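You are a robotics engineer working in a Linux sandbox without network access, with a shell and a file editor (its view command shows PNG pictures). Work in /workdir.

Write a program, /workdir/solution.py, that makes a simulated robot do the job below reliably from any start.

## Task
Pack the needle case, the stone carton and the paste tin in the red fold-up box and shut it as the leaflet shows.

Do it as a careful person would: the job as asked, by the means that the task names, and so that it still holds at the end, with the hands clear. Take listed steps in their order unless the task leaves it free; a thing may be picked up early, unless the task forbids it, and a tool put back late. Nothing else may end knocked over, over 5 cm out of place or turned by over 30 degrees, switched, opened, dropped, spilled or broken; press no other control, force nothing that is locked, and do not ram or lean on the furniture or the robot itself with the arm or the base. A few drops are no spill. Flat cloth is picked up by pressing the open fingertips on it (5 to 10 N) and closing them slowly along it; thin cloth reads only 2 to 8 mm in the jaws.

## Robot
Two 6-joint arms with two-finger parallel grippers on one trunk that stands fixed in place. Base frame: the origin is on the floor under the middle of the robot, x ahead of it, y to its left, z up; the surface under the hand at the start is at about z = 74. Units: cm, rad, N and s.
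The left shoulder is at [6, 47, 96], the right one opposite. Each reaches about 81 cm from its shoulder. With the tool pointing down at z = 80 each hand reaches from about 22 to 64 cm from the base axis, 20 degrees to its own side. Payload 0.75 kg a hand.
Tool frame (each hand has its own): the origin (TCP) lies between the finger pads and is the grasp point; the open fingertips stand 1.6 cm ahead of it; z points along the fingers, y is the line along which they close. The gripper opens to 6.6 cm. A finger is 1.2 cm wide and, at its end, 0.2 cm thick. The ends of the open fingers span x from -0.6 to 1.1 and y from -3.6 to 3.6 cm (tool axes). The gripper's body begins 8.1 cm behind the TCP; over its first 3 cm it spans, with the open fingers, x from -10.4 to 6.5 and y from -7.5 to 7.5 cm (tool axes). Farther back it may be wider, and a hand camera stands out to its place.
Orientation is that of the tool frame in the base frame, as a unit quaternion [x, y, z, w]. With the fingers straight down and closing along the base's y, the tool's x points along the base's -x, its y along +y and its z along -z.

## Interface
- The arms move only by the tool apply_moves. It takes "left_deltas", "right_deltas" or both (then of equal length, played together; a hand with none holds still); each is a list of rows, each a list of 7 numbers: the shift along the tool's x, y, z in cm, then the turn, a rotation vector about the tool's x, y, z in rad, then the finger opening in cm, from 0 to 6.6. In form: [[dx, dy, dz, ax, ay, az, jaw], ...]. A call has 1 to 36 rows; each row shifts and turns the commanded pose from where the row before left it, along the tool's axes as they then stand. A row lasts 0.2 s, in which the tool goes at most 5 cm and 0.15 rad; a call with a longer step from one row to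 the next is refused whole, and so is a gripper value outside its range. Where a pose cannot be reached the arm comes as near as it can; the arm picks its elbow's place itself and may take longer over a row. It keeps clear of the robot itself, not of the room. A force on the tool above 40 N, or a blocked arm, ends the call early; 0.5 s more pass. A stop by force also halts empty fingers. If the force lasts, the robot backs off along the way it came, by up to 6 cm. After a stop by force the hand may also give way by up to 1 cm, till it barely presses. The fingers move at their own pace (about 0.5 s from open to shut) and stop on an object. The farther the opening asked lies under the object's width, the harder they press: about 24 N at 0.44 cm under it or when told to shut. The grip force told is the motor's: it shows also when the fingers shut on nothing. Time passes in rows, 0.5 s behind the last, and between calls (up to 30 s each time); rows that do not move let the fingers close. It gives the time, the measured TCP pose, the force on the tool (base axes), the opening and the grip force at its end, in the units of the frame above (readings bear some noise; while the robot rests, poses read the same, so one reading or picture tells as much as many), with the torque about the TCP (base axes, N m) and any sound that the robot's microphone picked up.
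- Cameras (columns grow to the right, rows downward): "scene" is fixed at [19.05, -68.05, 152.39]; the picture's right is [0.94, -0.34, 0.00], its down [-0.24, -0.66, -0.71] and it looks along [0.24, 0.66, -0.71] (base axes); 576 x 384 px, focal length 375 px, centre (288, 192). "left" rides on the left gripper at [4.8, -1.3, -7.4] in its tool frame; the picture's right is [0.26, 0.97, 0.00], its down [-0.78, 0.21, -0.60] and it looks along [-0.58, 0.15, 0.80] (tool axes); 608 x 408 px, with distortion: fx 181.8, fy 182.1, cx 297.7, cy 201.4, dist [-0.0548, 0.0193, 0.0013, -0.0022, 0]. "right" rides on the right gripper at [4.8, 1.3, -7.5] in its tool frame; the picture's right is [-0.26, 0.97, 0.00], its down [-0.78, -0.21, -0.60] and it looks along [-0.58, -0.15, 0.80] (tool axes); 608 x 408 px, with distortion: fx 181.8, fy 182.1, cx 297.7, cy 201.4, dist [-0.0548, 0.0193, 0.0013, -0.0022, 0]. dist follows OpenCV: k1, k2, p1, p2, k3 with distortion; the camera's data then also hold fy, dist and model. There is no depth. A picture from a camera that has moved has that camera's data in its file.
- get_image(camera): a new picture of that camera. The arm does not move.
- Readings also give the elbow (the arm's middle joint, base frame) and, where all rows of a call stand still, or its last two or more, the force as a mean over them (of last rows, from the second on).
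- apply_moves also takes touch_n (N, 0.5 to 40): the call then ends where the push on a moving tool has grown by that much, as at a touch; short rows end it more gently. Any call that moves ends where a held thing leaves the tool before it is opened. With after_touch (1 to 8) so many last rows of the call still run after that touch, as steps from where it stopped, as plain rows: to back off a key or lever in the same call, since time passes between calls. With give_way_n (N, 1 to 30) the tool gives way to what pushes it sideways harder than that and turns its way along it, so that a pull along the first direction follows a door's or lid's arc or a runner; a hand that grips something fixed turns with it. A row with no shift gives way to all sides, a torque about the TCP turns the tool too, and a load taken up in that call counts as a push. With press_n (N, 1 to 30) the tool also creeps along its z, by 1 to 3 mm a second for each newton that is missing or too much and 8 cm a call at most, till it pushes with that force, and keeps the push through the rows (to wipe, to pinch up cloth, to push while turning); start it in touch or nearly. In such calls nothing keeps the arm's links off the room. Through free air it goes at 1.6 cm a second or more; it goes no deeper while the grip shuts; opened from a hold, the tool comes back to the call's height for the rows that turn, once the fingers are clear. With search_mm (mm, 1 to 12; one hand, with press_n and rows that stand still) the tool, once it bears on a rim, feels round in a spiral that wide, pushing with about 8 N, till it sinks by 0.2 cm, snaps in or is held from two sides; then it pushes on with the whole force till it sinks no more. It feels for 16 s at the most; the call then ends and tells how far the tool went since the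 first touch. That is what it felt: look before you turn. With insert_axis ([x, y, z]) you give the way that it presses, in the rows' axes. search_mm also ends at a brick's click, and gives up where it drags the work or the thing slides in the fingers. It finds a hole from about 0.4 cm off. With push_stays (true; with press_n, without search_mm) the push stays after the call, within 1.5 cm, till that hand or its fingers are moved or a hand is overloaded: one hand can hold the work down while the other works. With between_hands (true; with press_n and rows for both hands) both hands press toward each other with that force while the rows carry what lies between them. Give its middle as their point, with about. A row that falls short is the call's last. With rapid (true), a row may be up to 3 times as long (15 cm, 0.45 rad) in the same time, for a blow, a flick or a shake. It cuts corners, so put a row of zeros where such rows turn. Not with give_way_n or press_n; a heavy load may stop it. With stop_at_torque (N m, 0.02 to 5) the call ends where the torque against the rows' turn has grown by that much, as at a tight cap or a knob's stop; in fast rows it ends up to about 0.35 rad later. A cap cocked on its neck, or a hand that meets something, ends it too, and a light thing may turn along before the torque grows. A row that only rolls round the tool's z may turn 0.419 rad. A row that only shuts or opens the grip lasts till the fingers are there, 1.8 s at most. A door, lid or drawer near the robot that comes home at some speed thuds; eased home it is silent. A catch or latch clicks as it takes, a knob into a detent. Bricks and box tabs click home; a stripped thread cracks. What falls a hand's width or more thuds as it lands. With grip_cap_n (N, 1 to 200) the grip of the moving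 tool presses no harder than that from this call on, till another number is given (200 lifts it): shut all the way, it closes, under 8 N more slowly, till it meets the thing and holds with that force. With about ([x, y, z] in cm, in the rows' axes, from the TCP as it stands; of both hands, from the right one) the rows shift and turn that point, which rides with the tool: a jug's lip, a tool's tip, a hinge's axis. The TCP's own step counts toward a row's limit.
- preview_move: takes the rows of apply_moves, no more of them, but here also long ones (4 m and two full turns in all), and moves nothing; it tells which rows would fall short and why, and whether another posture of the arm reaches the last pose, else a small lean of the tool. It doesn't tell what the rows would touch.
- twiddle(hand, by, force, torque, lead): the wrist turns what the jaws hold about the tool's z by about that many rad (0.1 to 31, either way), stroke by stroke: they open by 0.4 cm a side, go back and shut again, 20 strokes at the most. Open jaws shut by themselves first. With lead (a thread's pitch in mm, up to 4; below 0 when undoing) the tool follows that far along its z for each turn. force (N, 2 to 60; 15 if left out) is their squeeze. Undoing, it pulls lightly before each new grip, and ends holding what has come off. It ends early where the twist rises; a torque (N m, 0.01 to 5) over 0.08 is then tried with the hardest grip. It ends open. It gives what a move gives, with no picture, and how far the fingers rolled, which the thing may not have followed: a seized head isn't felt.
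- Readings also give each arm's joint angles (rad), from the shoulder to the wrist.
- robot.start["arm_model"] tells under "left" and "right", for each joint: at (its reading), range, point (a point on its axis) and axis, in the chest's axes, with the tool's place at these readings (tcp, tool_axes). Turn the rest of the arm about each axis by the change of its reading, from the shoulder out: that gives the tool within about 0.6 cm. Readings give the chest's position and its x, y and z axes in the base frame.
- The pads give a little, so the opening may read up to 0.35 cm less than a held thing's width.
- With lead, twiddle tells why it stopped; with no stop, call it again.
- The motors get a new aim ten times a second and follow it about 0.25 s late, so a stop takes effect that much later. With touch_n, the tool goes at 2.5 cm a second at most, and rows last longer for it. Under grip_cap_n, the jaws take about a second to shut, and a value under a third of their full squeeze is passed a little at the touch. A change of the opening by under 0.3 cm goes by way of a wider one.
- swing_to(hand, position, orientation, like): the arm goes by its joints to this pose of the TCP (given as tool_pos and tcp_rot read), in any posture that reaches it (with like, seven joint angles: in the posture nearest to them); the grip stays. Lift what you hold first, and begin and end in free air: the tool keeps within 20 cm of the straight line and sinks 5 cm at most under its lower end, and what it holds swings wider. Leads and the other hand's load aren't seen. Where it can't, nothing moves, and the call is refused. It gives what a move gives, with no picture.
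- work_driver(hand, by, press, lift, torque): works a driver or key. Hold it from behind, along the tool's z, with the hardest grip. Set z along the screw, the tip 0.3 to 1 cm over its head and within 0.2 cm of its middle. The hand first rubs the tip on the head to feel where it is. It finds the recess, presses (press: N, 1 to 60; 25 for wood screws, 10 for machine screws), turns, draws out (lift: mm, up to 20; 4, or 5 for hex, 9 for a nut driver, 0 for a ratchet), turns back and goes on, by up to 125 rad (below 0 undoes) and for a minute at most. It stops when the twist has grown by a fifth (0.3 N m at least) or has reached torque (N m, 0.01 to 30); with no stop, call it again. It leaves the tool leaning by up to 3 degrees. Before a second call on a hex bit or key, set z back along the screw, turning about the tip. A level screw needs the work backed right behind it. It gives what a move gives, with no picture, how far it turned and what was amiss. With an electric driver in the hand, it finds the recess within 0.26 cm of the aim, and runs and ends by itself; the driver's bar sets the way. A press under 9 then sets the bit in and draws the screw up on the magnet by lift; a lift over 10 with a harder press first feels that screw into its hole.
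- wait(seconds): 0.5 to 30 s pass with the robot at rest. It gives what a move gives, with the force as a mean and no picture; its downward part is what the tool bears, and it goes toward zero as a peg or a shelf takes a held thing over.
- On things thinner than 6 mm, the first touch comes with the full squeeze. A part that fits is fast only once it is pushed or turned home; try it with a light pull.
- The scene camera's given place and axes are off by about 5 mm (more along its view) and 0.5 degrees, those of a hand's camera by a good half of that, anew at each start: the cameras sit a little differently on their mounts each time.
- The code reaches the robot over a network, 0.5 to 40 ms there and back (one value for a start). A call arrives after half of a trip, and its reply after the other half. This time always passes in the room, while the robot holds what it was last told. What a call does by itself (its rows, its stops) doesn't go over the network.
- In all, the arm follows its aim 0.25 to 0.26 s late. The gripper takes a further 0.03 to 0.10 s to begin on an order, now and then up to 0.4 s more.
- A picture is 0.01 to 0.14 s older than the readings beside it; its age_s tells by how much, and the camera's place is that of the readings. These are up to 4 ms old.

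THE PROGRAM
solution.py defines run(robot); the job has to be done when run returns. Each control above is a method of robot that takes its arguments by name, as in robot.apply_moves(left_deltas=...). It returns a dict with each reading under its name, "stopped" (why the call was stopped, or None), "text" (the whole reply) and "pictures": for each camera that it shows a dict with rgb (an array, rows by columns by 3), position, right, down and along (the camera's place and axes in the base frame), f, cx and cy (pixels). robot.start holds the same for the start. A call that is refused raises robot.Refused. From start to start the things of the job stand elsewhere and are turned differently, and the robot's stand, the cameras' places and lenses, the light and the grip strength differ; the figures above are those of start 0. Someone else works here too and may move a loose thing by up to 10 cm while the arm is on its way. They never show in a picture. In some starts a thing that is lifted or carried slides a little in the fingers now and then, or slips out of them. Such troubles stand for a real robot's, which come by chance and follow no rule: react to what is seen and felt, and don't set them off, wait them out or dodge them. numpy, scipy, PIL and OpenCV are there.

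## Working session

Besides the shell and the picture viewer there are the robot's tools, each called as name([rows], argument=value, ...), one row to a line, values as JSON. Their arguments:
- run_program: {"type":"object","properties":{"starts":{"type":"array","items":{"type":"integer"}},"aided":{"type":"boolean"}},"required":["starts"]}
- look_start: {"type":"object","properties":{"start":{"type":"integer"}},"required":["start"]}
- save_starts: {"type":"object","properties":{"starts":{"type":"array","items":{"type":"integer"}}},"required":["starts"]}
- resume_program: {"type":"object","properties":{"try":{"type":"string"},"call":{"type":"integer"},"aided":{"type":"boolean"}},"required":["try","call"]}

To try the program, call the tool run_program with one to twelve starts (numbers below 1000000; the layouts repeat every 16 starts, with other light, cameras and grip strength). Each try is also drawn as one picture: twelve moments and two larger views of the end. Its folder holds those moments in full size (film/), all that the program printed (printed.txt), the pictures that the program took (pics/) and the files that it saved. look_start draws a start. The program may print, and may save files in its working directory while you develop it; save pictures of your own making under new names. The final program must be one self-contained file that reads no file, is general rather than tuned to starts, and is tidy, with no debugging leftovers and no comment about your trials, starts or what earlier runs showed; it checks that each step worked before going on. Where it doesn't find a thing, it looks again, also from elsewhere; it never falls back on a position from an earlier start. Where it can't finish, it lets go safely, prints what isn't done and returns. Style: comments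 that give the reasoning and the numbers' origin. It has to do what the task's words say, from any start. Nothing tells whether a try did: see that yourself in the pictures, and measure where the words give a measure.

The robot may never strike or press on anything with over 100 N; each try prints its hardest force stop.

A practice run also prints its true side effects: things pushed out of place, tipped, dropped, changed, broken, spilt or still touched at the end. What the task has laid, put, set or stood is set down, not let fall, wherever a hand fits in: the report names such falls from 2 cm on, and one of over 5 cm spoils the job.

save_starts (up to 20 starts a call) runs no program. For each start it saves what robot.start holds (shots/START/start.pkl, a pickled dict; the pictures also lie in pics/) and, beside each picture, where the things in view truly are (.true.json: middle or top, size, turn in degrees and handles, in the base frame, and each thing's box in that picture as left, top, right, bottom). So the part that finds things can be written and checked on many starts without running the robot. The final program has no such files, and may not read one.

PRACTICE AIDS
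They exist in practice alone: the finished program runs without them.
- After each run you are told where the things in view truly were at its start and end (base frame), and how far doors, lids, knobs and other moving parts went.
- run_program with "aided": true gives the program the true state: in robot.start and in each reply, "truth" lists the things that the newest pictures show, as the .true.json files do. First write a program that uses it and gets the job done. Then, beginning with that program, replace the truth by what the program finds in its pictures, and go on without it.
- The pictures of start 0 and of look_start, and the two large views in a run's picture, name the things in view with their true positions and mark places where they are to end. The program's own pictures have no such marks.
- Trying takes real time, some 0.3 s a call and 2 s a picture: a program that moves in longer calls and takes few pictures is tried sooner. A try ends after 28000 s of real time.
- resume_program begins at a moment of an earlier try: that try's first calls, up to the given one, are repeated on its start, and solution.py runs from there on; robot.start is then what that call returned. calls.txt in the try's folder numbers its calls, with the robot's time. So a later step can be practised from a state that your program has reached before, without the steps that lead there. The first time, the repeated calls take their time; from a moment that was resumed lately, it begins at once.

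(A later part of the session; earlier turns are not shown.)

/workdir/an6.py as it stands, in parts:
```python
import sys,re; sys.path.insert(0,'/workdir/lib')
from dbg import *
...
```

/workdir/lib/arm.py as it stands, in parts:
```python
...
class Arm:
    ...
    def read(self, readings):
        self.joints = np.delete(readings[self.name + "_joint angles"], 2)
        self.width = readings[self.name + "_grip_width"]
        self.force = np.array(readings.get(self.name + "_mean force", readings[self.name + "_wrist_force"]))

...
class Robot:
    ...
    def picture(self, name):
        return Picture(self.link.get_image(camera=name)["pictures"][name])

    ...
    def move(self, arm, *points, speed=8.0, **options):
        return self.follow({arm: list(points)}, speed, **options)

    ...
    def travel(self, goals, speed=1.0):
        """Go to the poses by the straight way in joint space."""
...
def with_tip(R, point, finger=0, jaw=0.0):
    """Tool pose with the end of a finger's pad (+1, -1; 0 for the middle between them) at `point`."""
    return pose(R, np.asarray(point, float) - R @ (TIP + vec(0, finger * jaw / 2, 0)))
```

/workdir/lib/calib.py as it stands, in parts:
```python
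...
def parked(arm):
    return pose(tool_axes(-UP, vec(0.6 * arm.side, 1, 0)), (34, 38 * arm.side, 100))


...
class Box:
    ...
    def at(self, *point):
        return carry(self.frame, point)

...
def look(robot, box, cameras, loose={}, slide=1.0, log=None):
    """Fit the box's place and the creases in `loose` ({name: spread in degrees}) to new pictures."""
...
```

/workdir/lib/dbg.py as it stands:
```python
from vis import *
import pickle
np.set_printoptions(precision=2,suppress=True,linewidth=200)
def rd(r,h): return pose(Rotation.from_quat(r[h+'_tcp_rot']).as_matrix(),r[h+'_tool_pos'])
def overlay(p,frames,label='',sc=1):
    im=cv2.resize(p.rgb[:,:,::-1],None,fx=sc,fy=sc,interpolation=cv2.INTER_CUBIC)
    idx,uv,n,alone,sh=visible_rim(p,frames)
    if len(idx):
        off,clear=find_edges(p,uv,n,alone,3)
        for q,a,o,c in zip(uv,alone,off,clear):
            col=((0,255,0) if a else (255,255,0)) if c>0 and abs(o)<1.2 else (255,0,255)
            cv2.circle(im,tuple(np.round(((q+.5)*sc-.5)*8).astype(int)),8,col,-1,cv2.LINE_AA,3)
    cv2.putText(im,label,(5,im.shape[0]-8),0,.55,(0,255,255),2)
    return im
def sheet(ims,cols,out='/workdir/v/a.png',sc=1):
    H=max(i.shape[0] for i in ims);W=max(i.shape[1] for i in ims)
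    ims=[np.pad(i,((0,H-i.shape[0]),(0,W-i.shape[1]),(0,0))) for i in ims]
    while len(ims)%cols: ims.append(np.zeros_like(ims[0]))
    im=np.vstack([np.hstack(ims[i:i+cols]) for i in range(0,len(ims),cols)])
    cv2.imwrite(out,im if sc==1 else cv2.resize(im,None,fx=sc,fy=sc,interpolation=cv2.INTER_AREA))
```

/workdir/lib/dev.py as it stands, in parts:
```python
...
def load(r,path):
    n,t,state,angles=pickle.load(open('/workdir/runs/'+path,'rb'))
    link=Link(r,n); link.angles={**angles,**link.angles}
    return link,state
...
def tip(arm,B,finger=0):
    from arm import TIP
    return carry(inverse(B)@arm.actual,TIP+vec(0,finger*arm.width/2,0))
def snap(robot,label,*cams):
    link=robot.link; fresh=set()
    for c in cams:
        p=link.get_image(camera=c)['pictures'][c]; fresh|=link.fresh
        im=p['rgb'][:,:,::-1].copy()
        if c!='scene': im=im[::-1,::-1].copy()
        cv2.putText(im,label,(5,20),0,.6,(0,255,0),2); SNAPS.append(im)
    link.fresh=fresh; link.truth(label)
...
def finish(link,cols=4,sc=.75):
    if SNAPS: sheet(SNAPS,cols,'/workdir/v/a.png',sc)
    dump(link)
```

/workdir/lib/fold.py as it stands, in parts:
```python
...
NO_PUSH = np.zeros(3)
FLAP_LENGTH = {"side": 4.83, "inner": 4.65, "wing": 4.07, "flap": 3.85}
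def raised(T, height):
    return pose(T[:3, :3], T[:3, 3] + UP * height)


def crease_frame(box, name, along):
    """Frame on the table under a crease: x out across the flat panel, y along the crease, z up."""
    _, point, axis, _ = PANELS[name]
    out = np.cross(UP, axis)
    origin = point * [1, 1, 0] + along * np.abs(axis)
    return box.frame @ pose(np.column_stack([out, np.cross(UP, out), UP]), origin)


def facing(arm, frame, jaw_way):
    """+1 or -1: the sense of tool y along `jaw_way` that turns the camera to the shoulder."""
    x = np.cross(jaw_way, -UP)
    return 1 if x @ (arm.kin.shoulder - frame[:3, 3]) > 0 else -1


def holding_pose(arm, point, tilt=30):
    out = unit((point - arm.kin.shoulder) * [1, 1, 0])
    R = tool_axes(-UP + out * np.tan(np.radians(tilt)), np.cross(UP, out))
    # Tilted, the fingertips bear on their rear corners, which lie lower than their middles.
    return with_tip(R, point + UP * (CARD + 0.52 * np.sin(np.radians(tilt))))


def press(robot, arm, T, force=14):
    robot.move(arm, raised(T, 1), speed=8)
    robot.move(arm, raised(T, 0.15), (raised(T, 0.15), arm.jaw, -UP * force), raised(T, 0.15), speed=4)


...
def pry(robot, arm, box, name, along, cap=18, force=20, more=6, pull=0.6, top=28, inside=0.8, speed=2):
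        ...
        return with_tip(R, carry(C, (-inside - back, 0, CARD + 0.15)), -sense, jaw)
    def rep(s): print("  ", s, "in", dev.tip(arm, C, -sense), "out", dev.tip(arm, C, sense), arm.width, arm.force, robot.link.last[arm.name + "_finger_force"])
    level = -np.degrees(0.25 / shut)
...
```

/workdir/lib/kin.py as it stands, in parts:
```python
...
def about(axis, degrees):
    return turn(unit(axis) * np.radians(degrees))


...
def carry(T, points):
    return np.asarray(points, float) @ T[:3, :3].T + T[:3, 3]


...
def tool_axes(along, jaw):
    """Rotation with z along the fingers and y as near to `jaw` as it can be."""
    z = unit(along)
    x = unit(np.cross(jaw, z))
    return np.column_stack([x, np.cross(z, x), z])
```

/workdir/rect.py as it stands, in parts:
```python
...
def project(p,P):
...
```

View /workdir/start0/pics/000_scene.png

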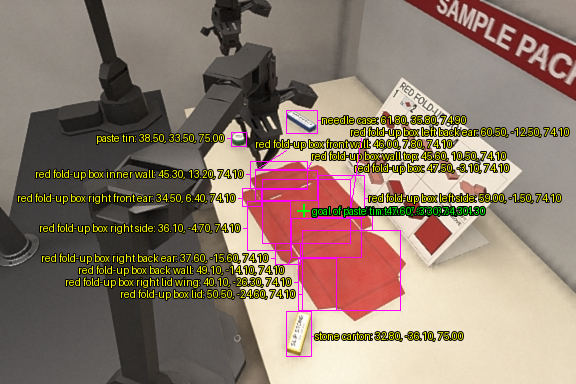

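```bash
cd /workdir; ls -la v runs/002_start0 runs/002_start0/pics | head -60; cat rect.py; cat mont.py
```

```text
runs/002_start0:
total 1184
drwxr-xr-x  4 agent agent    4096 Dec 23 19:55 .
drwxr-xr-x 19 agent agent    4096 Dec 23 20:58 ..
-rw-r--r--  1 agent agent     926 Jan  1  1970 calls.txt
drwxr-xr-x  2 agent agent    4096 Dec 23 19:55 film
-rw-r--r--  1 agent agent 1173145 Jan  1  1970 film.png
drwxr-xr-x  2 agent agent    4096 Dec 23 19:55 pics
-rw-r--r--  1 agent agent    9655 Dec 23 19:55 printed.txt
-rw-r--r--  1 agent agent    2553 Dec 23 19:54 solution.py

runs/002_start0/pics:
total 4336
drwxr-xr-x 2 agent agent   4096 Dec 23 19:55 .
drwxr-xr-x 4 agent agent   4096 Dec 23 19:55 ..
-rw-r--r-- 1 agent agent    275 Jan  1  1970 000_left.json
-rw-r--r-- 1 agent agent 295830 Jan  1  1970 000_left.png
-rw-r--r-- 1 agent agent    276 Jan  1  1970 000_right.json
-rw-r--r-- 1 agent agent 322570 Jan  1  1970 000_right.png
-rw-r--r-- 1 agent agent    196 Jan  1  1970 000_scene.json
-rw-r--r-- 1 agent agent 307525 Jan  1  1970 000_scene.png
-rw-r--r-- 1 agent agent    275 Jan  1  1970 008_right.json
-rw-r--r-- 1 agent agent 324004 Jan  1  1970 008_right.png
-rw-r--r-- 1 agent agent    276 Jan  1  1970 010_right.json
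-rw-r--r-- 1 agent agent 320843 Jan  1  1970 010_right.png
-rw-r--r-- 1 agent agent    275 Jan  1  1970 012_right.json
-rw-r--r-- 1 agent agent 321823 Jan  1  1970 012_right.png
-rw-r--r-- 1 agent agent    274 Jan  1  1970 014_right.json
-rw-r--r-- 1 agent agent 321652 Jan  1  1970 014_right.png
-rw-r--r-- 1 agent agent    275 Jan  1  1970 017_right.json
-rw-r--r-- 1 agent agent 308318 Jan  1  1970 017_right.png
-rw-r--r-- 1 agent agent    276 Jan  1  1970 019_right.json
-rw-r--r-- 1 agent agent 307171 Jan  1  1970 019_right.png
-rw-r--r-- 1 agent agent    273 Jan  1  1970 021_left.json
-rw-r--r-- 1 agent agent 290863 Jan  1  1970 021_left.png
-rw-r--r-- 1 agent agent    196 Jan  1  1970 022_scene.json
-rw-r--r-- 1 agent agent 309648 Jan  1  1970 022_scene.png
-rw-r--r-- 1 agent agent    275 Jan  1  1970 047_left.json
-rw-r--r-- 1 agent agent 290862 Jan  1  1970 047_left.png
-rw-r--r-- 1 agent agent    276 Jan  1  1970 048_right.json
-rw-r--r-- 1 agent agent 310132 Jan  1  1970 048_right.png
-rw-r--r-- 1 agent agent    195 Jan  1  1970 049_scene.json
-rw-r--r-- 1 agent agent 308808 Jan  1  1970 049_scene.png

v:
total 7316
drwxr-xr-x 2 agent agent    4096 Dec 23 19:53 .
drwxr-xr-x 8 agent agent    4096 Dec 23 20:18 ..
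-rw-r--r-- 1 agent agent 1458323 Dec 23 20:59 a.png
-rw-r--r-- 1 agent agent 2935639 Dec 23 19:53 b.png
-rw-r--r-- 1 agent agent 1405795 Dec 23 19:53 r0.png
-rw-r--r-- 1 agent agent 1671272 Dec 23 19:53 s0.png
import pickle, json, cv2, numpy as np
def project(p,P):
    d=P-np.array(p['position']); 
    x=d@np.array(p['right']);y=d@np.array(p['down']);z=d@np.array(p['along'])
    z=np.where(z>1e-3,z,1e-3)
    x=x/z;y=y/z
    if 'dist' in p:
        k1,k2,p1,p2,k3=p['dist']; r2=np.minimum(x*x+y*y,6); g=1+k1*r2+k2*r2*r2
        x,y=x*g+2*p1*x*y+p2*(r2+2*x*x), y*g+p1*(r2+2*y*y)+2*p2*x*y
    return np.stack([p['f']*x+p['cx'],p.get('fy',p['f'])*y+p['cy']],-1)
def truth(i):
    t={}
    for c in ['scene','left','right']:
        for x in json.load(open(f'shots/{i}/pics/000_{c}.true.json'))['things']: t[x['name']]=x
    return t
def load(i): return pickle.load(open(f'shots/{i}/start.pkl','rb'))
import sys, cv2, numpy as np
# usage: mont.py out cols scale files...
out,cols,sc=sys.argv[1],int(sys.argv[2]),float(sys.argv[3])
ims=[]
for f in sys.argv[4:]:
    im=cv2.imread(f)
    if '_left' in f or '_right' in f: im=im[::-1,::-1].copy()
    im=cv2.resize(im,None,fx=sc,fy=sc,interpolation=cv2.INTER_CUBIC if sc>1 else cv2.INTER_AREA)
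    cv2.putText(im,f.split('/')[-1][:-4],(5,18),0,0.6,(0,255,0),2); ims.append(im)
H=max(i.shape[0] for i in ims);W=max(i.shape[1] for i in ims)
ims=[np.pad(i,((0,H-i.shape[0]),(0,W-i.shape[1]),(0,0))) for i in ims]
while len(ims)%cols: ims.append(np.zeros_like(ims[0]))
cv2.imwrite(out,np.vstack([np.hstack(ims[i:i+cols]) for i in range(0,len(ims),cols)]))
```

View /workdir/v/r0.png

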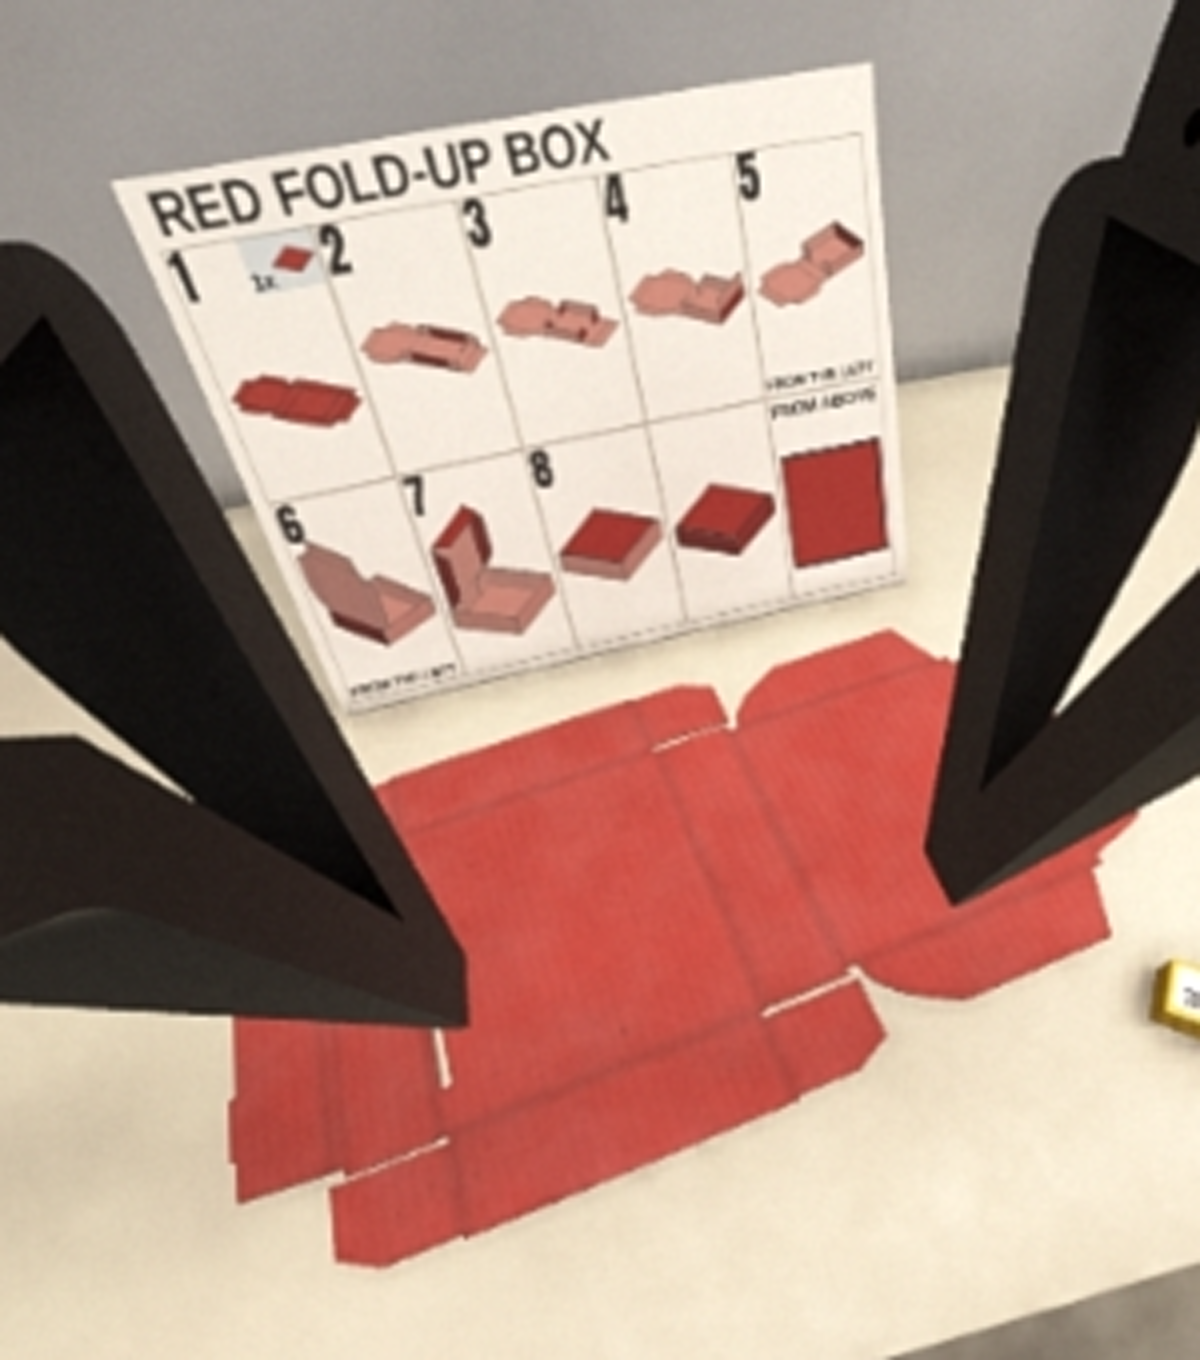

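```bash
cd /workdir; cat > solution.py <<'EOF'
import sys; sys.path.insert(0,'/workdir/lib')
from fold import *
import dev
def wedge(robot,arm,box,name,along,lean,down,side,L=None):
    C = crease_frame(box, name, along)
    out, length = C[:3, 0], L or FLAP_LENGTH[name.rstrip("+-")]
    sense = facing(arm, C, out)
    R = tool_axes(-UP - out * np.tan(np.radians(lean)), sense * out)
    def P(x, z):
        return with_tip(R, carry(C, (x, 0, z)), sense, OPEN)
    def rep(s): print("  ", name,s, dev.tip(arm, C, sense), arm.width, C[:3,:3].T@arm.force)
    h=0.2*np.sin(np.radians(lean))
    robot.travel({arm:P(length+1,6)})
    robot.move(arm,P(length+1,1),P(length+1,h),speed=5);rep('touch')
    robot.move(arm,(P(length+1,h),OPEN,-UP*down),P(length+1,h),speed=5);rep('down')
    robot.move(arm,(P(length+.8,h),OPEN,-UP*down-out*down*.45),P(length-.1,h),(P(length-.1,h),OPEN,-UP*down-out*(down*.45+side)),speed=3);rep('in')
    dev.snap(robot,name+' in',arm.name)
    robot.move(arm,(P(length-.1,h),OPEN,-out*side),speed=3);rep('unload')
    for a in (10,20,30):
        r=np.radians(a)
        robot.move(arm,(P((length-.1)*np.cos(r),h+length*np.sin(r)),OPEN,-out*side+UP*4),speed=3);rep(a)
        dev.snap(robot,name+' %d'%a,arm.name)
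    robot.move(arm,(P(length+1,3),OPEN,NO_PUSH),P(length+1,8))
def run(r):
    link,(robot,box)=dev.load(r,'018_start9/ck_drag.pkl'); robot.link=link; link.robot=robot
    L,R=robot.arms
    robot.travel({L:parked(L)})
    T=holding_pose(R,box.at(3,6,0),30)
    robot.travel({R:raised(T,7)}); press(robot,R,T,22)
    wedge(robot,L,box,'side+',-5.5,20,18,8)
    wedge(robot,L,box,'inner',0,30,20,8)
    dev.finish(link,4,.6)
EOF
```

```text
(no output)
```

resume_program(try="018_start9", call=36, aided=true)

```text
start 9: the program ran to its end; ended at 117 s after 30 calls; force stops 1, the hardest at 45 N; side effects: sampler is still touched; picture: runs/019_start9/film.png
truly, at the start (base frame, cm): needle case middle [55.4, 38.8, 74.9], turned 116.0 degrees; red fold-up box inside top [44.0, 9.5, 74.3], turned -180.0 degrees; stone carton middle [51.8, -41.3, 75.0], turned 166.0 degrees; paste tin middle [37.2, 41.7, 75.0], turned -68.0 degrees; red fold-up box middle [44.0, 9.6, 74.1], turned -180.0 degrees; red fold-up box inner wall middle [44.0, 26.1, 74.1], turned to 0.0 degrees (shut 90.0, open 0.0); red fold-up box wall top middle [44.0, 23.5, 74.1], turned to -0.0 degrees (shut 90.0, open 0.0); red fold-up box right back ear middle [32.5, -1.4, 74.1], turned to 0.0 degrees (shut 90.0, open 0.0); red fold-up box right lid wing middle [33.5, -12.3, 74.1], turned to 0.0 degrees (shut 90.0, open 0.0); red fold-up box front wall middle [44.0, 20.7, 74.1], turned to -0.0 degrees (shut 90.0, open 0.0); red fold-up box right front ear middle [32.4, 20.9, 74.1], turned to -0.0 degrees (shut 90.0, open 0.0); red fold-up box left front ear middle [55.5, 20.9, 74.1], turned to -0.0 degrees (shut 90.0, open 0.0); red fold-up box right side middle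 [32.4, 9.6, 74.1], turned to 0.0 degrees (shut 90.0, open 0.0); red fold-up box lid middle [44.0, -12.0, 74.1], turned to 0.0 degrees (shut 90.0, open 0.0); red fold-up box back wall middle [44.0, -1.4, 74.1], turned to -0.0 degrees (shut 90.0, open 0.0); red fold-up box lid flap middle [44.1, -22.1, 74.1], turned to 0.0 degrees (shut 90.0, open 0.0)
truly, at the end (base frame, cm): needle case middle [55.4, 38.8, 74.9], turned 116.0 degrees; red fold-up box inside top [39.3, 7.9, 74.3], turned -179.0 degrees; stone carton middle [51.8, -41.3, 75.0], turned 166.0 degrees; paste tin middle [37.2, 41.7, 75.0], turned -68.0 degrees; red fold-up box middle [39.3, 8.0, 74.1], turned -179.0 degrees; red fold-up box back wall middle [39.6, -3.0, 74.2], turned to 0.1 degrees (shut 90.0, open 0.0); red fold-up box right back ear middle [28.0, -3.3, 74.2], turned to 0.2 degrees (shut 90.0, open 0.0); red fold-up box right side middle [27.7, 7.7, 74.2], turned to 0.2 degrees (shut 90.0, open 0.0); red fold-up box inner wall middle [38.9, 24.5, 74.2], turned to -0.0 degrees (shut 90.0, open 0.0); red fold-up box wall top middle [38.9, 21.8, 74.2], turned to -0.0 degrees (shut 90.0, open 0.0); red fold-up box front wall middle [39.0, 19.1, 74.2], turned to 0.0 degrees (shut 90.0, open 0.0); red fold-up box left back ear middle [51.1, -2.7, 74.2], turned to 0.1 degrees (shut 90.0, open 0.0); red fold-up box lid middle [39.9, -13.6, 74.2], turned to -0.1 degrees (shut 90.0, open 0.0); red fold-up box left side middle [50.9, 8.3, 74.2], turned to 0.2 degrees (shut 90.0, open 0.0); red fold-up box left front ear middle [50.6, 19.6, 74.2], turned to 0.0 degrees (shut 90.0, open 0.0); red fold-up box right front ear middle [27.5, 19.0, 74.2], turned to 0.1 degrees (shut 90.0, open 0.0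)
truly, parts that move: red fold-up box inner wall turns from 90 (shut) to 0 (open) degrees: 0 at the start, 0 to 0 on the way, -0 at the end; red fold-up box wall top turns from 90 (shut) to 0 (open) degrees: -0 at the start, -0 to -0 on the way, -0 at the end; red fold-up box right back ear turns from 90 (shut) to 0 (open) degrees: 0 at the start, 0 to 0.2 on the way, 0.2 at the end; red fold-up box right lid wing turns from 90 (shut) to 0 (open) degrees: 0 at the start, 0 to 0.1 on the way, 0.1 at the end; red fold-up box front wall turns from 90 (shut) to 0 (open) degrees: -0 at the start, -0 to -0 on the way, 0 at the end; red fold-up box right front ear turns from 90 (shut) to 0 (open) degrees: -0 at the start, -0 to 0.1 on the way, 0.1 at the end; red fold-up box left front ear turns from 90 (shut) to 0 (open) degrees: -0 at the start, -0 to -0 on the way, 0 at the end; red fold-up box right side turns from 90 (shut) to 0 (open) degrees: 0 at the start, 0 to 0.2 on the way, 0.2 at the end
ow 1: the arm would meet the robot's body; short by 2.0 cm and 0.035 rad)"]
   side+ in [5.92 0.07 2.76] 6.6 [-0.37  0.71  3.4 ]
  TRUE side+ in #45 t=97 [39.3, 8.0, 74.1] -179.0 tilt 0 {}
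   [46 t=97.6] ["left hand out of reach, approached as far as the arm can: row 1 (row 1: the arm would meet the robot's body; short by 1.0 cm and 0.0 rad)"]
STOP None ["left hand out of reach, approached as far as the arm can: row 1 (row 1: the arm would meet the robot's body; short by 1.0 cm and 0.0 rad)"]
   side+ unload [6.03 0.04 2.72] 6.6 [0.01 0.3  2.4 ]
   side+ 10 [3.69 0.12 1.68] 6.6 [ 2.43 -4.79  3.2 ]
  TRUE side+ 10 #48 t=99 [39.3, 8.0, 74.1] -179.0 tilt 0 {}
   side+ 20 [ 3.64 -0.07  1.81] 6.6 [-0.67  0.93 -3.9 ]
  TRUE side+ 20 #50 t=100 [39.3, 8.0, 74.1] -179.0 tilt 0 {}
   side+ 30 [ 3.39 -0.16  2.45] 6.6 [ 1.08 -0.64 -5.7 ]
  TRUE side+ 30 #52 t=101 [39.3, 8.0, 74.1] -179.0 tilt 0 {}
   [53 t=102.1] ["left hand out of reach, approached as far as the arm can: row 3 (row 3: the arm would meet the robot's body; short by 0.9 cm and 0.0 rad)"]
STOP None ["left hand out of reach, approached as far as the arm can: row 3 (row 3: the arm would meet the robot's body; short by 0.9 cm and 0.0 rad)"]
   inner touch [5.84 0.31 0.23] 6.6 [ 6.1  10.68 11.7 ]
   inner down [5.84 0.33 0.19] 6.4 [ 4.11  0.15 32.9 ]
   [57 t=111.3] ['stops so far: 1, the hardest at 45 N', 'stopped in row 6 (left hand): the force on the tool passed its limit at 45 N (the readings are from after the stop); the commanded pose is now the measured one']
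STOP stopped in row 6 (left hand): the force on the tool passed its limit at 45 N (the readings are from after the stop); the commanded pose is now the measured one []
   inner in [5.87 0.38 0.15] 6.6 [2.88 2.   6.3 ]
  TRUE inner in #58 t=111 [39.3, 8.0, 74.1] -179.0 tilt 0 {}
   [59 t=112.5] ['stops so far: 1, the hardest at 45 N']
   inner unload [3.65 0.18 0.61] 6.6 [2.02 3.33 2.8 ]
   [60 t=113.5] ['stops so far: 1, the hardest at 45 N']
   inner 10 [3.51 0.19 1.47] 6.6 [ 0.43  0.78 -4.4 ]
  TRUE inner 10 #61 t=114 [39.3, 8.0, 74.1] -179.0 tilt 0 {}
   [62 t=114.5] ['stops so far: 1, the hardest at 45 N']
   inner 20 [3.32 0.17 2.07] 6.6 [ 0.67 -0.73 -5.3 ]
  TRUE inner 20 #63 t=114 [39.3, 8.0, 74.1] -179.0 tilt 0 {}
   [64 t=115.4] ['stops so far: 1, the hardest at 45 N']
   inner 30 [3.08 0.19 2.89] 6.6 [ 0.51  0.18 -4.4 ]
  TRUE inner 30 #65 t=115 [39.3, 8.0, 74.1] -179.0 tilt 0 {}
   [66 t=117.4] ['stops so far: 1, the hardest at 45 N']
```

```bash
cd /workdir; python - <<'EOF'
s=open('solution.py').read()
s=s.replace("""    wedge(robot,L,box,'side+',-5.5,20,18,8)
    wedge(robot,L,box,'inner',0,30,20,8)
""","""    wedge(robot,L,box,'inner',0,15,12,6)
    wedge(robot,L,box,'inner',0,30,12,6)
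    wedge(robot,L,box,'inner',0,45,12,6)
""").replace("for a in (10,20,30)","for a in (12,30)").replace("down*.45","down*.3")
open('solution.py','w').write(s)
EOF
```

```text
(no output)
```

resume_program(try="018_start9", call=36, aided=true)

```text
start 9: the program ran to its end; ended at 125 s after 37 calls; force stops 2, the hardest at 46 N; side effects: none; picture: runs/020_start9/film.png
truly, at the start (base frame, cm): needle case middle [55.4, 38.8, 74.9], turned 116.0 degrees; red fold-up box inside top [44.0, 9.5, 74.3], turned -180.0 degrees; stone carton middle [51.8, -41.3, 75.0], turned 166.0 degrees; paste tin middle [37.2, 41.7, 75.0], turned -68.0 degrees; red fold-up box middle [44.0, 9.6, 74.1], turned -180.0 degrees; red fold-up box inner wall middle [44.0, 26.1, 74.1], turned to 0.0 degrees (shut 90.0, open 0.0); red fold-up box wall top middle [44.0, 23.5, 74.1], turned to -0.0 degrees (shut 90.0, open 0.0); red fold-up box right back ear middle [32.5, -1.4, 74.1], turned to 0.0 degrees (shut 90.0, open 0.0); red fold-up box right lid wing middle [33.5, -12.3, 74.1], turned to 0.0 degrees (shut 90.0, open 0.0); red fold-up box front wall middle [44.0, 20.7, 74.1], turned to -0.0 degrees (shut 90.0, open 0.0); red fold-up box right front ear middle [32.4, 20.9, 74.1], turned to -0.0 degrees (shut 90.0, open 0.0); red fold-up box left front ear middle [55.5, 20.9, 74.1], turned to -0.0 degrees (shut 90.0, open 0.0); red fold-up box right side middle [32.4, 9.6, 74.1], turned to 0.0 degrees (shut 90.0, open 0.0); red fold-up box lid middle [44.0, -12.0, 74.1], turned to 0.0 degrees (shut 90.0, open 0.0); red fold-up box back wall middle [44.0, -1.4, 74.1], turned to -0.0 degrees (shut 90.0, open 0.0); red fold-up box lid flap middle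 [44.1, -22.1, 74.1], turned to 0.0 degrees (shut 90.0, open 0.0)
truly, at the end (base frame, cm): needle case middle [55.4, 38.8, 74.9], turned 116.0 degrees; red fold-up box inside top [39.5, 7.3, 74.3], turned -179.0 degrees; stone carton middle [51.8, -41.3, 75.0], turned 166.0 degrees; paste tin middle [37.2, 41.7, 75.0], turned -68.0 degrees; red fold-up box middle [39.5, 7.5, 74.2], turned -179.0 degrees; red fold-up box back wall middle [39.7, -3.6, 74.2], turned to 0.0 degrees (shut 90.0, open 0.0); red fold-up box right side middle [27.9, 7.4, 74.2], turned to 0.2 degrees (shut 90.0, open 0.0); red fold-up box inner wall middle [39.3, 24.0, 74.2], turned to 0.6 degrees (shut 90.0, open 0.0); red fold-up box wall top middle [39.3, 21.3, 74.2], turned to 0.4 degrees (shut 90.0, open 0.0); red fold-up box front wall middle [39.4, 18.6, 74.2], turned to -0.3 degrees (shut 90.0, open 0.0); red fold-up box left back ear middle [51.2, -3.4, 74.2], turned to 0.6 degrees (shut 90.0, open 0.0); red fold-up box lid middle [39.8, -14.1, 74.1], turned to 0.0 degrees (shut 90.0, open 0.0); red fold-up box left side middle [51.1, 7.7, 74.2], turned to 0.2 degrees (shut 90.0, open 0.0); red fold-up box right front ear middle [27.8, 18.6, 74.2], turned to 0.1 degrees (shut 90.0, open 0.0); red fold-up box right lid wing middle [29.2, -14.6, 74.2], turned to 0.0 degrees (shut 90.0, open 0.0); red fold-up box left front ear middle [50.9, 18.9, 74.2], turned to 0.0 degrees (shut 90.0, open 0.0)
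truly, parts that move: red fold-up box inner wall turns from 90 (shut) to 0 (open) degrees: 0 at the start, 0 to 4.5 on the way, 0.6 at the end; red fold-up box wall top turns from 90 (shut) to 0 (open) degrees: -0 at the start, -0 to 5.3 on the way, 0.4 at the end; red fold-up box right back ear turns from 90 (shut) to 0 (open) degrees: 0 at the start, 0 to 0.6 on the way, 0.6 at the end; red fold-up box right lid wing turns from 90 (shut) to 0 (open) degrees: 0 at the start, 0 to 0.1 on the way, 0 at the end; red fold-up box front wall turns from 90 (shut) to 0 (open) degrees: -0 at the start, -0.3 to 9.5 on the way, -0.3 at the end; red fold-up box right front ear turns from 90 (shut) to 0 (open) degrees: -0 at the start, -0 to 0.1 on the way, 0.1 at the end; red fold-up box left front ear turns from 90 (shut) to 0 (open) degrees: -0 at the start, -0 to -0 on the way, 0 at the end; red fold-up box right side turns from 90 (shut) to 0 (open) degrees: 0 at the start, 0 to 0.2 on the way, 0.2 at the end
.64 25.2 ]
   [55 t=109.0] ['stops so far: 1, the hardest at 43 N', 'stopped in row 4 (left hand): the force on the tool passed its limit at 43 N (the readings are from after the stop); the commanded pose is now the measured one']
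STOP stopped in row 4 (left hand): the force on the tool passed its limit at 43 N (the readings are from after the stop); the commanded pose is now the measured one []
   inner in [5.87 0.13 0.22] 6.6 [1.78 2.14 5.2 ]
  TRUE inner in #56 t=109 [39.3, 7.9, 74.1] -179.0 tilt 0 {}
   [57 t=110.2] ['stops so far: 1, the hardest at 43 N']
   inner unload [ 4.41 -0.17  0.23] 6.6 [8.93 3.27 9.1 ]
   [58 t=111.2] ['stops so far: 1, the hardest at 43 N']
   inner 12 [ 4.18 -0.08  1.19] 6.6 [ 5.52 -2.2  -5.2 ]
  TRUE inner 12 #59 t=111 [39.4, 7.7, 74.2] -179.0 tilt 0 {'front': 4.2, 'inner': 1.8, 'top': 2.2}
   [60 t=112.3] ['stops so far: 1, the hardest at 43 N']
   inner 30 [3.33 0.2  2.71] 6.6 [-0.02 -0.6  -4.8 ]
  TRUE inner 30 #61 t=112 [39.4, 7.6, 74.1] -179.0 tilt 0 {'inner': 1.2, 'top': 1.0}
   [62 t=114.1] ['stops so far: 1, the hardest at 43 N']
   [63 t=115.3] ['stops so far: 1, the hardest at 43 N']
   [64 t=117.0] ['stops so far: 1, the hardest at 43 N']
   inner touch [ 5.82 -0.26  0.28] 6.53 [ 5.58  7.5  12.9 ]
   [65 t=118.4] ['stops so far: 1, the hardest at 43 N']
   inner down [ 5.86 -0.35  0.29] 6.34 [-0.09 -2.5  22.7 ]
   [66 t=119.6] ['stops so far: 2, the hardest at 46 N', 'stopped in row 4 (left hand): the force on the tool passed its limit at 46 N (the readings are from after the stop); the commanded pose is now the measured one']
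STOP stopped in row 4 (left hand): the force on the tool passed its limit at 46 N (the readings are from after the stop); the commanded pose is now the measured one []
   inner in [ 5.82 -0.26  0.28] 6.53 [1.39 2.45 4.9 ]
  TRUE inner in #67 t=120 [39.4, 7.6, 74.1] -179.0 tilt 0 {'inner': 1.1, 'top': 1.0}
   [68 t=120.8] ['stops so far: 2, the hardest at 46 N']
   inner unload [ 4.36 -0.15  0.31] 6.6 [10.1   5.33 12.  ]
   [69 t=121.8] ['stops so far: 2, the hardest at 46 N']
   inner 12 [3.82 0.02 1.35] 6.6 [ 1.42 -2.25 -6.6 ]
  TRUE inner 12 #70 t=122 [39.5, 7.5, 74.2] -179.0 tilt 0 {'front': 5.4, 'inner': 2.1, 'top': 2.6}
   [71 t=123.0] ['stops so far: 2, the hardest at 46 N']
   inner 30 [ 3.42 -0.03  2.65] 6.6 [ 1.98 -0.57 -5.6 ]
  TRUE inner 30 #72 t=123 [39.5, 7.5, 74.2] -179.0 tilt 1 {'front': 9.5, 'inner': 4.5, 'top': 5.3}
   [73 t=124.8] ['stops so far: 2, the hardest at 46 N']
```

```bash
cd /workdir; cat > tops.py <<'EOF'
from rect import *
ims=[]
for i in range(16):
    s=load(i); p=s['pictures']['scene']
    k=3.4
    x,y=np.meshgrid(np.arange(90,0,-1/k),np.arange(65,-65,-1/k),indexing='ij')
    uv=project(p,np.stack([x,y,np.full_like(x,74)],-1)).astype(np.float32)
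    im=cv2.remap(np.ascontiguousarray(p['rgb'][:,:,::-1]),uv[...,0],uv[...,1],cv2.INTER_LINEAR)
    for X in range(10,90,10): cv2.line(im,(0,int((90-X)*k)),(im.shape[1],int((90-X)*k)),(90,160,90) if X!=50 else (255,0,0),1)
    for Y in range(-60,70,20): cv2.line(im,(int((65-Y)*k),0),(int((65-Y)*k),im.shape[0]),(90,160,90) if Y else (255,0,0),1)
    cv2.putText(im,str(i),(5,20),0,.7,(0,255,255),2)
    ims.append(im)
cv2.imwrite('v/a.png',np.vstack([np.hstack(ims[j:j+4]) for j in range(0,16,4)]))
EOF
python tops.py
```

```text
(no output)
```

View /workdir/v/a.png

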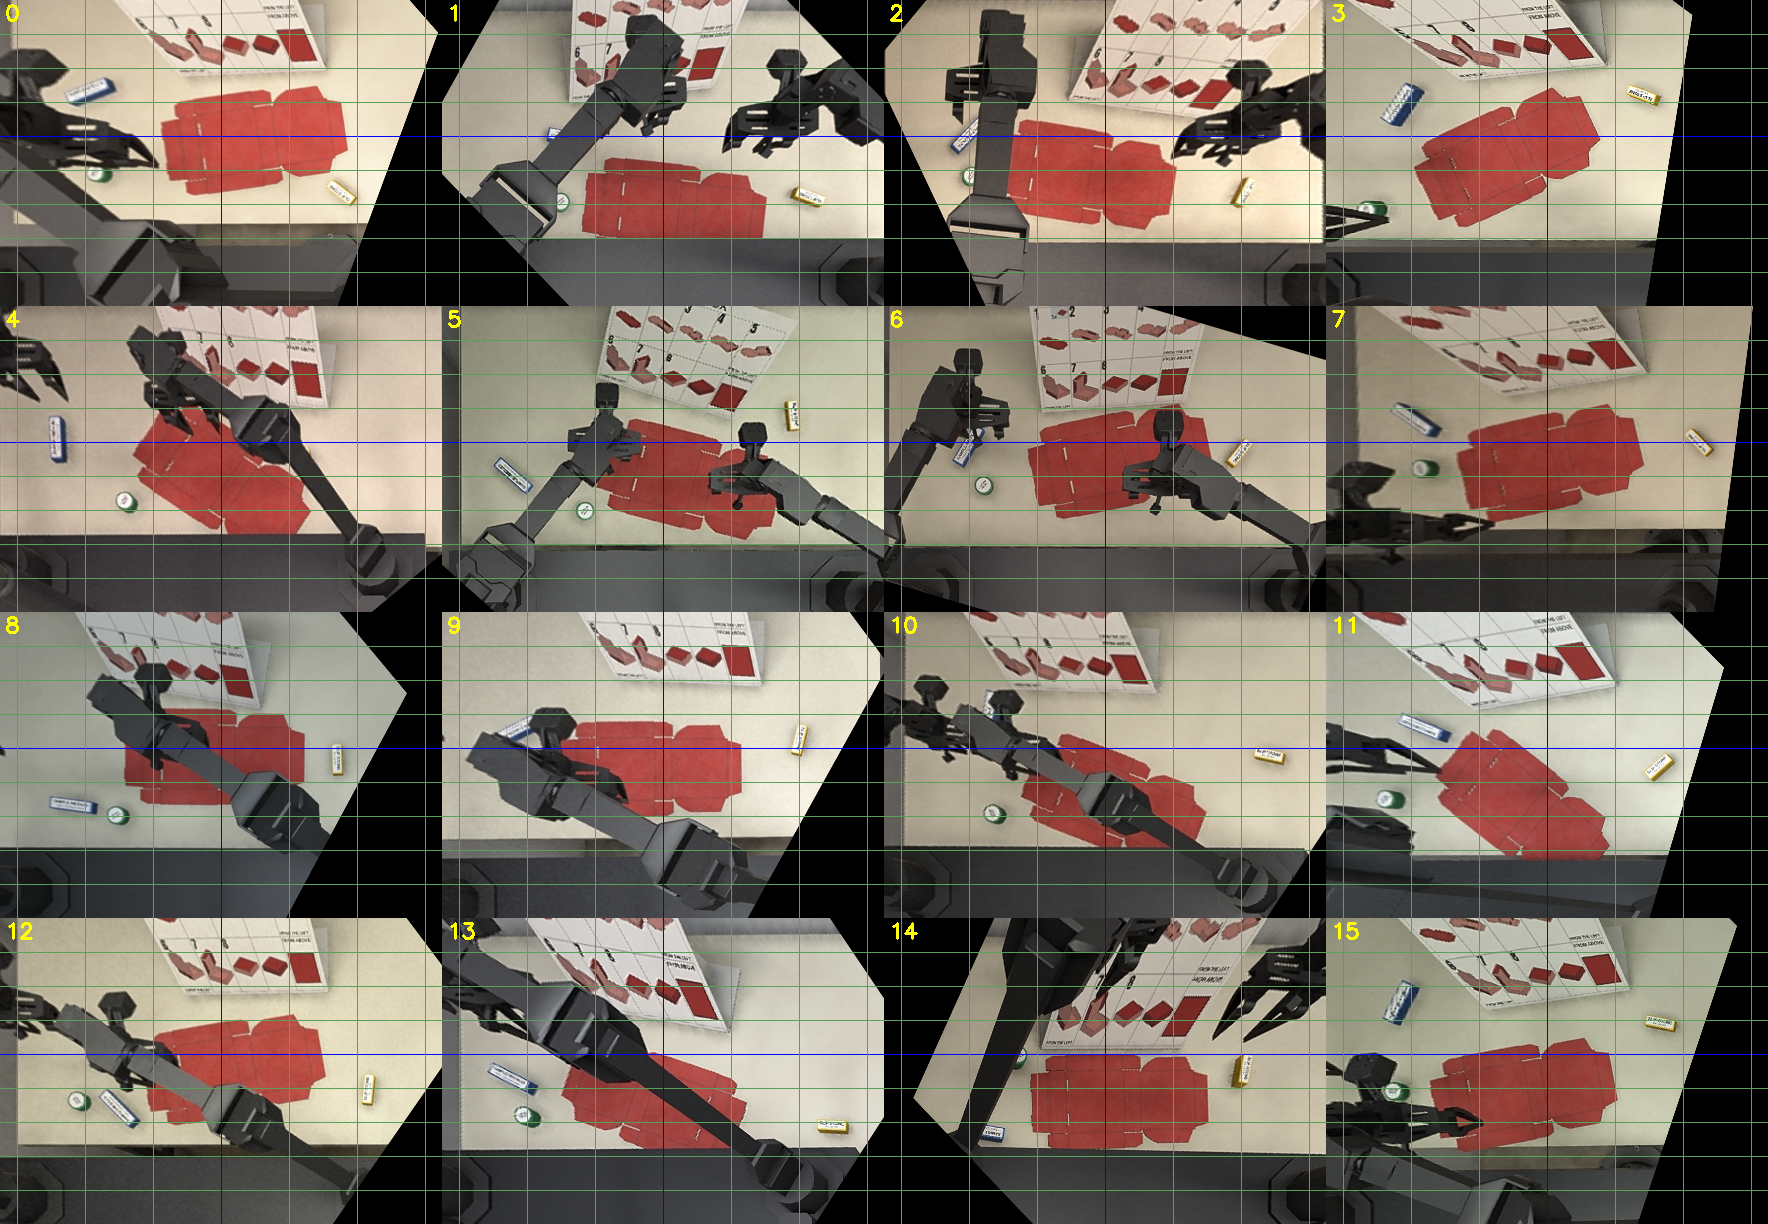

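```bash
cd /workdir; cat > solution.py <<'EOF'
import sys; sys.path.insert(0,'/workdir/lib')
from fold import *
import dev
def pry2(robot, arm, box, name, along, cap=13, force=15, drop=0.45, top=30, inside=1.2, speed=2.5):
    C = crease_frame(box, name, along)
    out, length = C[:3, 0], FLAP_LENGTH[name.rstrip("+-")]
    sense = facing(arm, C, out)
    shut = length + inside
    wide = min(OPEN, shut + 0.7)
    def P(C, roll, jaw):
        R = about(-C[:3, 1], roll) @ tool_axes(-UP, sense * C[:3, 0])
        return with_tip(R, carry(C, (-inside, 0, CARD + 0.1)), -sense, jaw)
    def rep(s): print("  ", name, s, "in", dev.tip(arm, C, -sense), "out", dev.tip(arm, C, sense), arm.width, C[:3,:3].T@arm.force, robot.link.last[arm.name + "_finger_force"], C[:3,1]@robot.link.last[arm.name + "_moment"])
    level = -np.degrees(drop / shut)
    robot.travel({arm: raised(P(C, level, wide), 7)})
    robot.move(arm, (raised(P(C, level, wide), 3), wide), grip_cap_n=cap)
    look(robot, box, [arm])
    C = crease_frame(box, name, along)
    T = P(C, level, wide)
    robot.move(arm, raised(T, 0.6), T, (T, wide, -UP * force), T, speed=4); rep("down")
    T = P(C, level, shut)
    robot.move(arm, (T, shut - 1.5), T, T, T, T, T); rep("shut")
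    for part in np.split(np.linspace(0.1, 1, 9), 3):
        robot.move(arm, *[(P(C, level + s * (top - level), shut), arm.jaw, -UP * (force + 4 * s)) for s in part], speed=speed); rep(round(part[-1],2))
    dev.snap(robot, name + " pried", arm.name)
    T = arm.goal
    robot.move(arm, (raised(T, 0.3), arm.jaw, NO_PUSH))
    robot.move(arm, (raised(T, 0.6), OPEN), raised(T, 0.6), raised(P(C, top / 2, shut), 3), raised(P(C, 0, shut), 6), grip_cap_n=200)
def run(r):
    link,(robot,box)=dev.load(r,'018_start9/ck_drag.pkl'); robot.link=link; link.robot=robot
    L,R=robot.arms
    pry2(robot,L,box,'side+',-5)
    pry2(robot,L,box,'side-',-5,drop=.6)
    robot.travel({L:parked(L)})
    pry2(robot,R,box,'wing+',23,inside=1.8)
    pry2(robot,R,box,'wing-',23,inside=1.8,drop=.6)
    pry2(robot,R,box,'flap',0,inside=2,drop=.52)
    dev.snap(robot,'end','scene')
    dev.finish(link,3,.6)
EOF
```

```text
(no output)
```

resume_program(try="018_start9", call=36, aided=true)

```text
start 9: the program ran to its end; ended at 172 s after 57 calls; force stops 0; side effects: none; picture: runs/021_start9/film.png
truly, at the start (base frame, cm): needle case middle [55.4, 38.8, 74.9], turned 116.0 degrees; red fold-up box inside top [44.0, 9.5, 74.3], turned -180.0 degrees; stone carton middle [51.8, -41.3, 75.0], turned 166.0 degrees; paste tin middle [37.2, 41.7, 75.0], turned -68.0 degrees; red fold-up box middle [44.0, 9.6, 74.1], turned -180.0 degrees; red fold-up box inner wall middle [44.0, 26.1, 74.1], turned to 0.0 degrees (shut 90.0, open 0.0); red fold-up box wall top middle [44.0, 23.5, 74.1], turned to -0.0 degrees (shut 90.0, open 0.0); red fold-up box right back ear middle [32.5, -1.4, 74.1], turned to 0.0 degrees (shut 90.0, open 0.0); red fold-up box right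 lid wing middle [33.5, -12.3, 74.1], turned to 0.0 degrees (shut 90.0, open 0.0); red fold-up box front wall middle [44.0, 20.7, 74.1], turned to -0.0 degrees (shut 90.0, open 0.0); red fold-up box right front ear middle [32.4, 20.9, 74.1], turned to -0.0 degrees (shut 90.0, open 0.0); red fold-up box left front ear middle [55.5, 20.9, 74.1], turned to -0.0 degrees (shut 90.0, open 0.0); red fold-up box right side middle [32.4, 9.6, 74.1], turned to 0.0 degrees (shut 90.0, open 0.0); red fold-up box lid middle [44.0, -12.0, 74.1], turned to 0.0 degrees (shut 90.0, open 0.0); red fold-up box back wall middle [44.0, -1.4, 74.1], turned to -0.0 degrees (shut 90.0, open 0.0); red fold-up box lid flap middle [44.1, -22.1, 74.1], turned to 0.0 degrees (shut 90.0, open 0.0)
truly, at the end (base frame, cm): needle case middle [55.4, 38.8, 74.9], turned 116.0 degrees; red fold-up box inside top [38.7, 8.4, 74.3], turned -177.0 degrees; stone carton middle [51.8, -41.3, 75.0], turned 166.0 degrees; paste tin middle [37.2, 41.7, 75.0], turned -68.0 degrees; red fold-up box middle [38.7, 8.6, 74.2], turned -177.0 degrees; red fold-up box lid flap middle [40.3, -23.1, 74.2], turned to 0.2 degrees (shut 90.0, open 0.0); red fold-up box lid middle [39.8, -13.0, 74.1], turned to 0.0 degrees (shut 90.0, open 0.0); red fold-up box left lid wing middle [50.4, -12.8, 74.2], turned to 1.4 degrees (shut 90.0, open 0.0); red fold-up box right lid wing middle [29.3, -13.9, 74.6], turned to 13.8 degrees (shut 90.0, open 0.0); red fold-up box back wall middle [39.3, -2.5, 74.2], turned to -0.0 degrees (shut 90.0, open 0.0); red fold-up box left back ear middle [50.8, -1.9, 74.2], turned to 0.0 degrees (shut 90.0, open 0.0); red fold-up box right back ear middle [27.8, -3.0, 74.6], turned to 0.2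 degrees (shut 90.0, open 0.0); red fold-up box inner wall middle [37.9, 25.0, 74.2], turned to -0.0 degrees (shut 90.0, open 0.0); red fold-up box wall top middle [38.0, 22.4, 74.2], turned to -0.0 degrees (shut 90.0, open 0.0); red fold-up box front wall middle [38.2, 19.6, 74.2], turned to 0.0 degrees (shut 90.0, open 0.0); red fold-up box right front ear middle [26.7, 19.2, 74.6], turned to 0.1 degrees (shut 90.0, open 0.0)
truly, parts that move: red fold-up box inner wall turns from 90 (shut) to 0 (open) degrees: 0 at the start, 0 to 0 on the way, -0 at the end; red fold-up box wall top turns from 90 (shut) to 0 (open) degrees: -0 at the start, -0 to -0 on the way, -0 at the end; red fold-up box right back ear turns from 90 (shut) to 0 (open) degrees: 0 at the start, 0 to 0.2 on the way, 0.2 at the end; red fold-up box right lid wing turns from 90 (shut) to 0 (open) degrees: 0 at the start, 0 to 28.5 on the way, 13.8 at the end; red fold-up box front wall turns from 90 (shut) to 0 (open) degrees: -0 at the start, -0 to 0.1 on the way, 0 at the end; red fold-up box right front ear turns from 90 (shut) to 0 (open) degrees: -0 at the start, -0 to 0.1 on the way, 0.1 at the end; red fold-up box left front ear turns from 90 (shut) to 0 (open) degrees: -0 at the start, -0 to -0 on the way, 0 at the end; red fold-up box right side turns from 90 (shut) to 0 (open) degrees: 0 at the start, 0 to 34.7 on the way, 11.7 at the end
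0.03  0.27  0.48] out [4.57 0.28 0.11] 4.62 [10.13 -6.56  5.37] 1.9 -0.3747316260600098
   side- 0.32 in [-0.43  0.41  0.32] out [4.04 0.45 0.76] 4.49 [10.47 -5.01 10.7 ] 0.0 0.3228596124748032
   side- 0.66 in [-0.55  0.44  0.37] out [3.7  0.48 1.71] 4.46 [ 9.92 -6.09 10.1 ] 0.0 0.24488307991546837
   side- 1.0 in [-0.61  0.53  0.4 ] out [3.25 0.58 2.56] 4.42 [ 8.02 -6.09  9.5 ] 0.1 0.12405775094031557
  TRUE side- pried #56 t=111 [39.0, 7.8, 74.2] -176.0 tilt 0 {'side+': 11.7}
   wing+ down in [-1.9   0.29  0.54] out [4.68 0.29 0.05] 6.6 [-0.58 -2.36 29.6 ] 0.1 -1.2240265855345211
   wing+ shut in [-0.77  0.16  0.35] out [4.6  0.22 0.07] 5.38 [15.87  8.52 29.12] 10.3 -0.4931976315618715
   wing+ 0.32 in [-0.96  0.12  0.32] out [3.98 0.13 0.95] 4.98 [12.14  7.9  21.5 ] 10.9 0.7332134800223834
   wing+ 0.66 in [-0.96  0.1   0.36] out [3.62 0.12 1.96] 4.85 [ 9.88  5.86 22.1 ] 11.9 0.610510203644349
   wing+ 1.0 in [-0.98  0.06  0.41] out [2.71 0.05 2.54] 4.26 [ 9.18  4.61 19.8 ] 0.1 0.3098588363657211
  TRUE wing+ pried #68 t=132 [39.0, 7.7, 74.2] -177.0 tilt 0 {'side+': 11.7, 'wing+': 13.9}
   wing- down in [-1.54 -0.03  0.7 ] out [ 4.93 -0.11  0.06] 6.5 [ 0.5   1.37 25.9 ] 0.0 -0.7138718045878366
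   wing- shut in [-0.63 -0.2   0.5 ] out [ 3.87 -0.2   0.12] 4.52 [16.16  7.72  5.03] 3.0 -0.17382311456971805
   wing- 0.32 in [-0.99 -0.33  0.34] out [ 3.38 -0.34  0.77] 4.39 [10.02  5.5  10.  ] 0.1 0.34484752423965803
   wing- 0.66 in [-1.14 -0.39  0.36] out [ 3.02 -0.41  1.65] 4.36 [11.1   5.22  9.1 ] 0.1 0.24153021940920794
   wing- 1.0 in [-1.31 -0.45  0.43] out [ 2.45 -0.47  2.55] 4.32 [ 8.02  5.64 10.4 ] 0.0 0.14750258773324007
  TRUE wing- pried #79 t=150 [38.9, 7.7, 74.2] -177.0 tilt 0 {'side+': 11.7, 'wing+': 13.9, 'wing-': 1.6}
   flap down in [-1.99  0.1   0.71] out [4.58 0.08 0.13] 6.6 [ 0.62  0.37 33.6 ] 0.0 -1.2474385731228126
   flap shut in [-0.18  0.14  0.38] out [4.6  0.08 0.09] 4.79 [14.68 -9.61 27.86] 8.0 -0.7990649879225146
   flap 0.32 in [-0.53  0.24  0.38] out [3.7  0.21 0.89] 4.26 [10.02 -5.55 19.6 ] 0.0 0.4361420707834112
   flap 0.66 in [-0.52  0.31  0.45] out [3.45 0.28 1.79] 4.19 [ 9.59 -6.02 20.8 ] 0.1 0.3716143867071305
   flap 1.0 in [-0.57  0.2   0.45] out [2.98 0.17 2.53] 4.12 [10.86 -6.59 22.3 ] 0.1 0.32383507155041685
  TRUE flap pried #90 t=168 [38.9, 8.1, 74.2] -177.0 tilt 0 {'side+': '(11.7)', 'wing+': 13.8, 'wing-': 1.4}
  TRUE end #93 t=172 [38.7, 8.6, 74.2] -177.0 tilt 0 {'side+': '(11.7)', 'wing+': 13.8, 'wing-': 1.4}
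```

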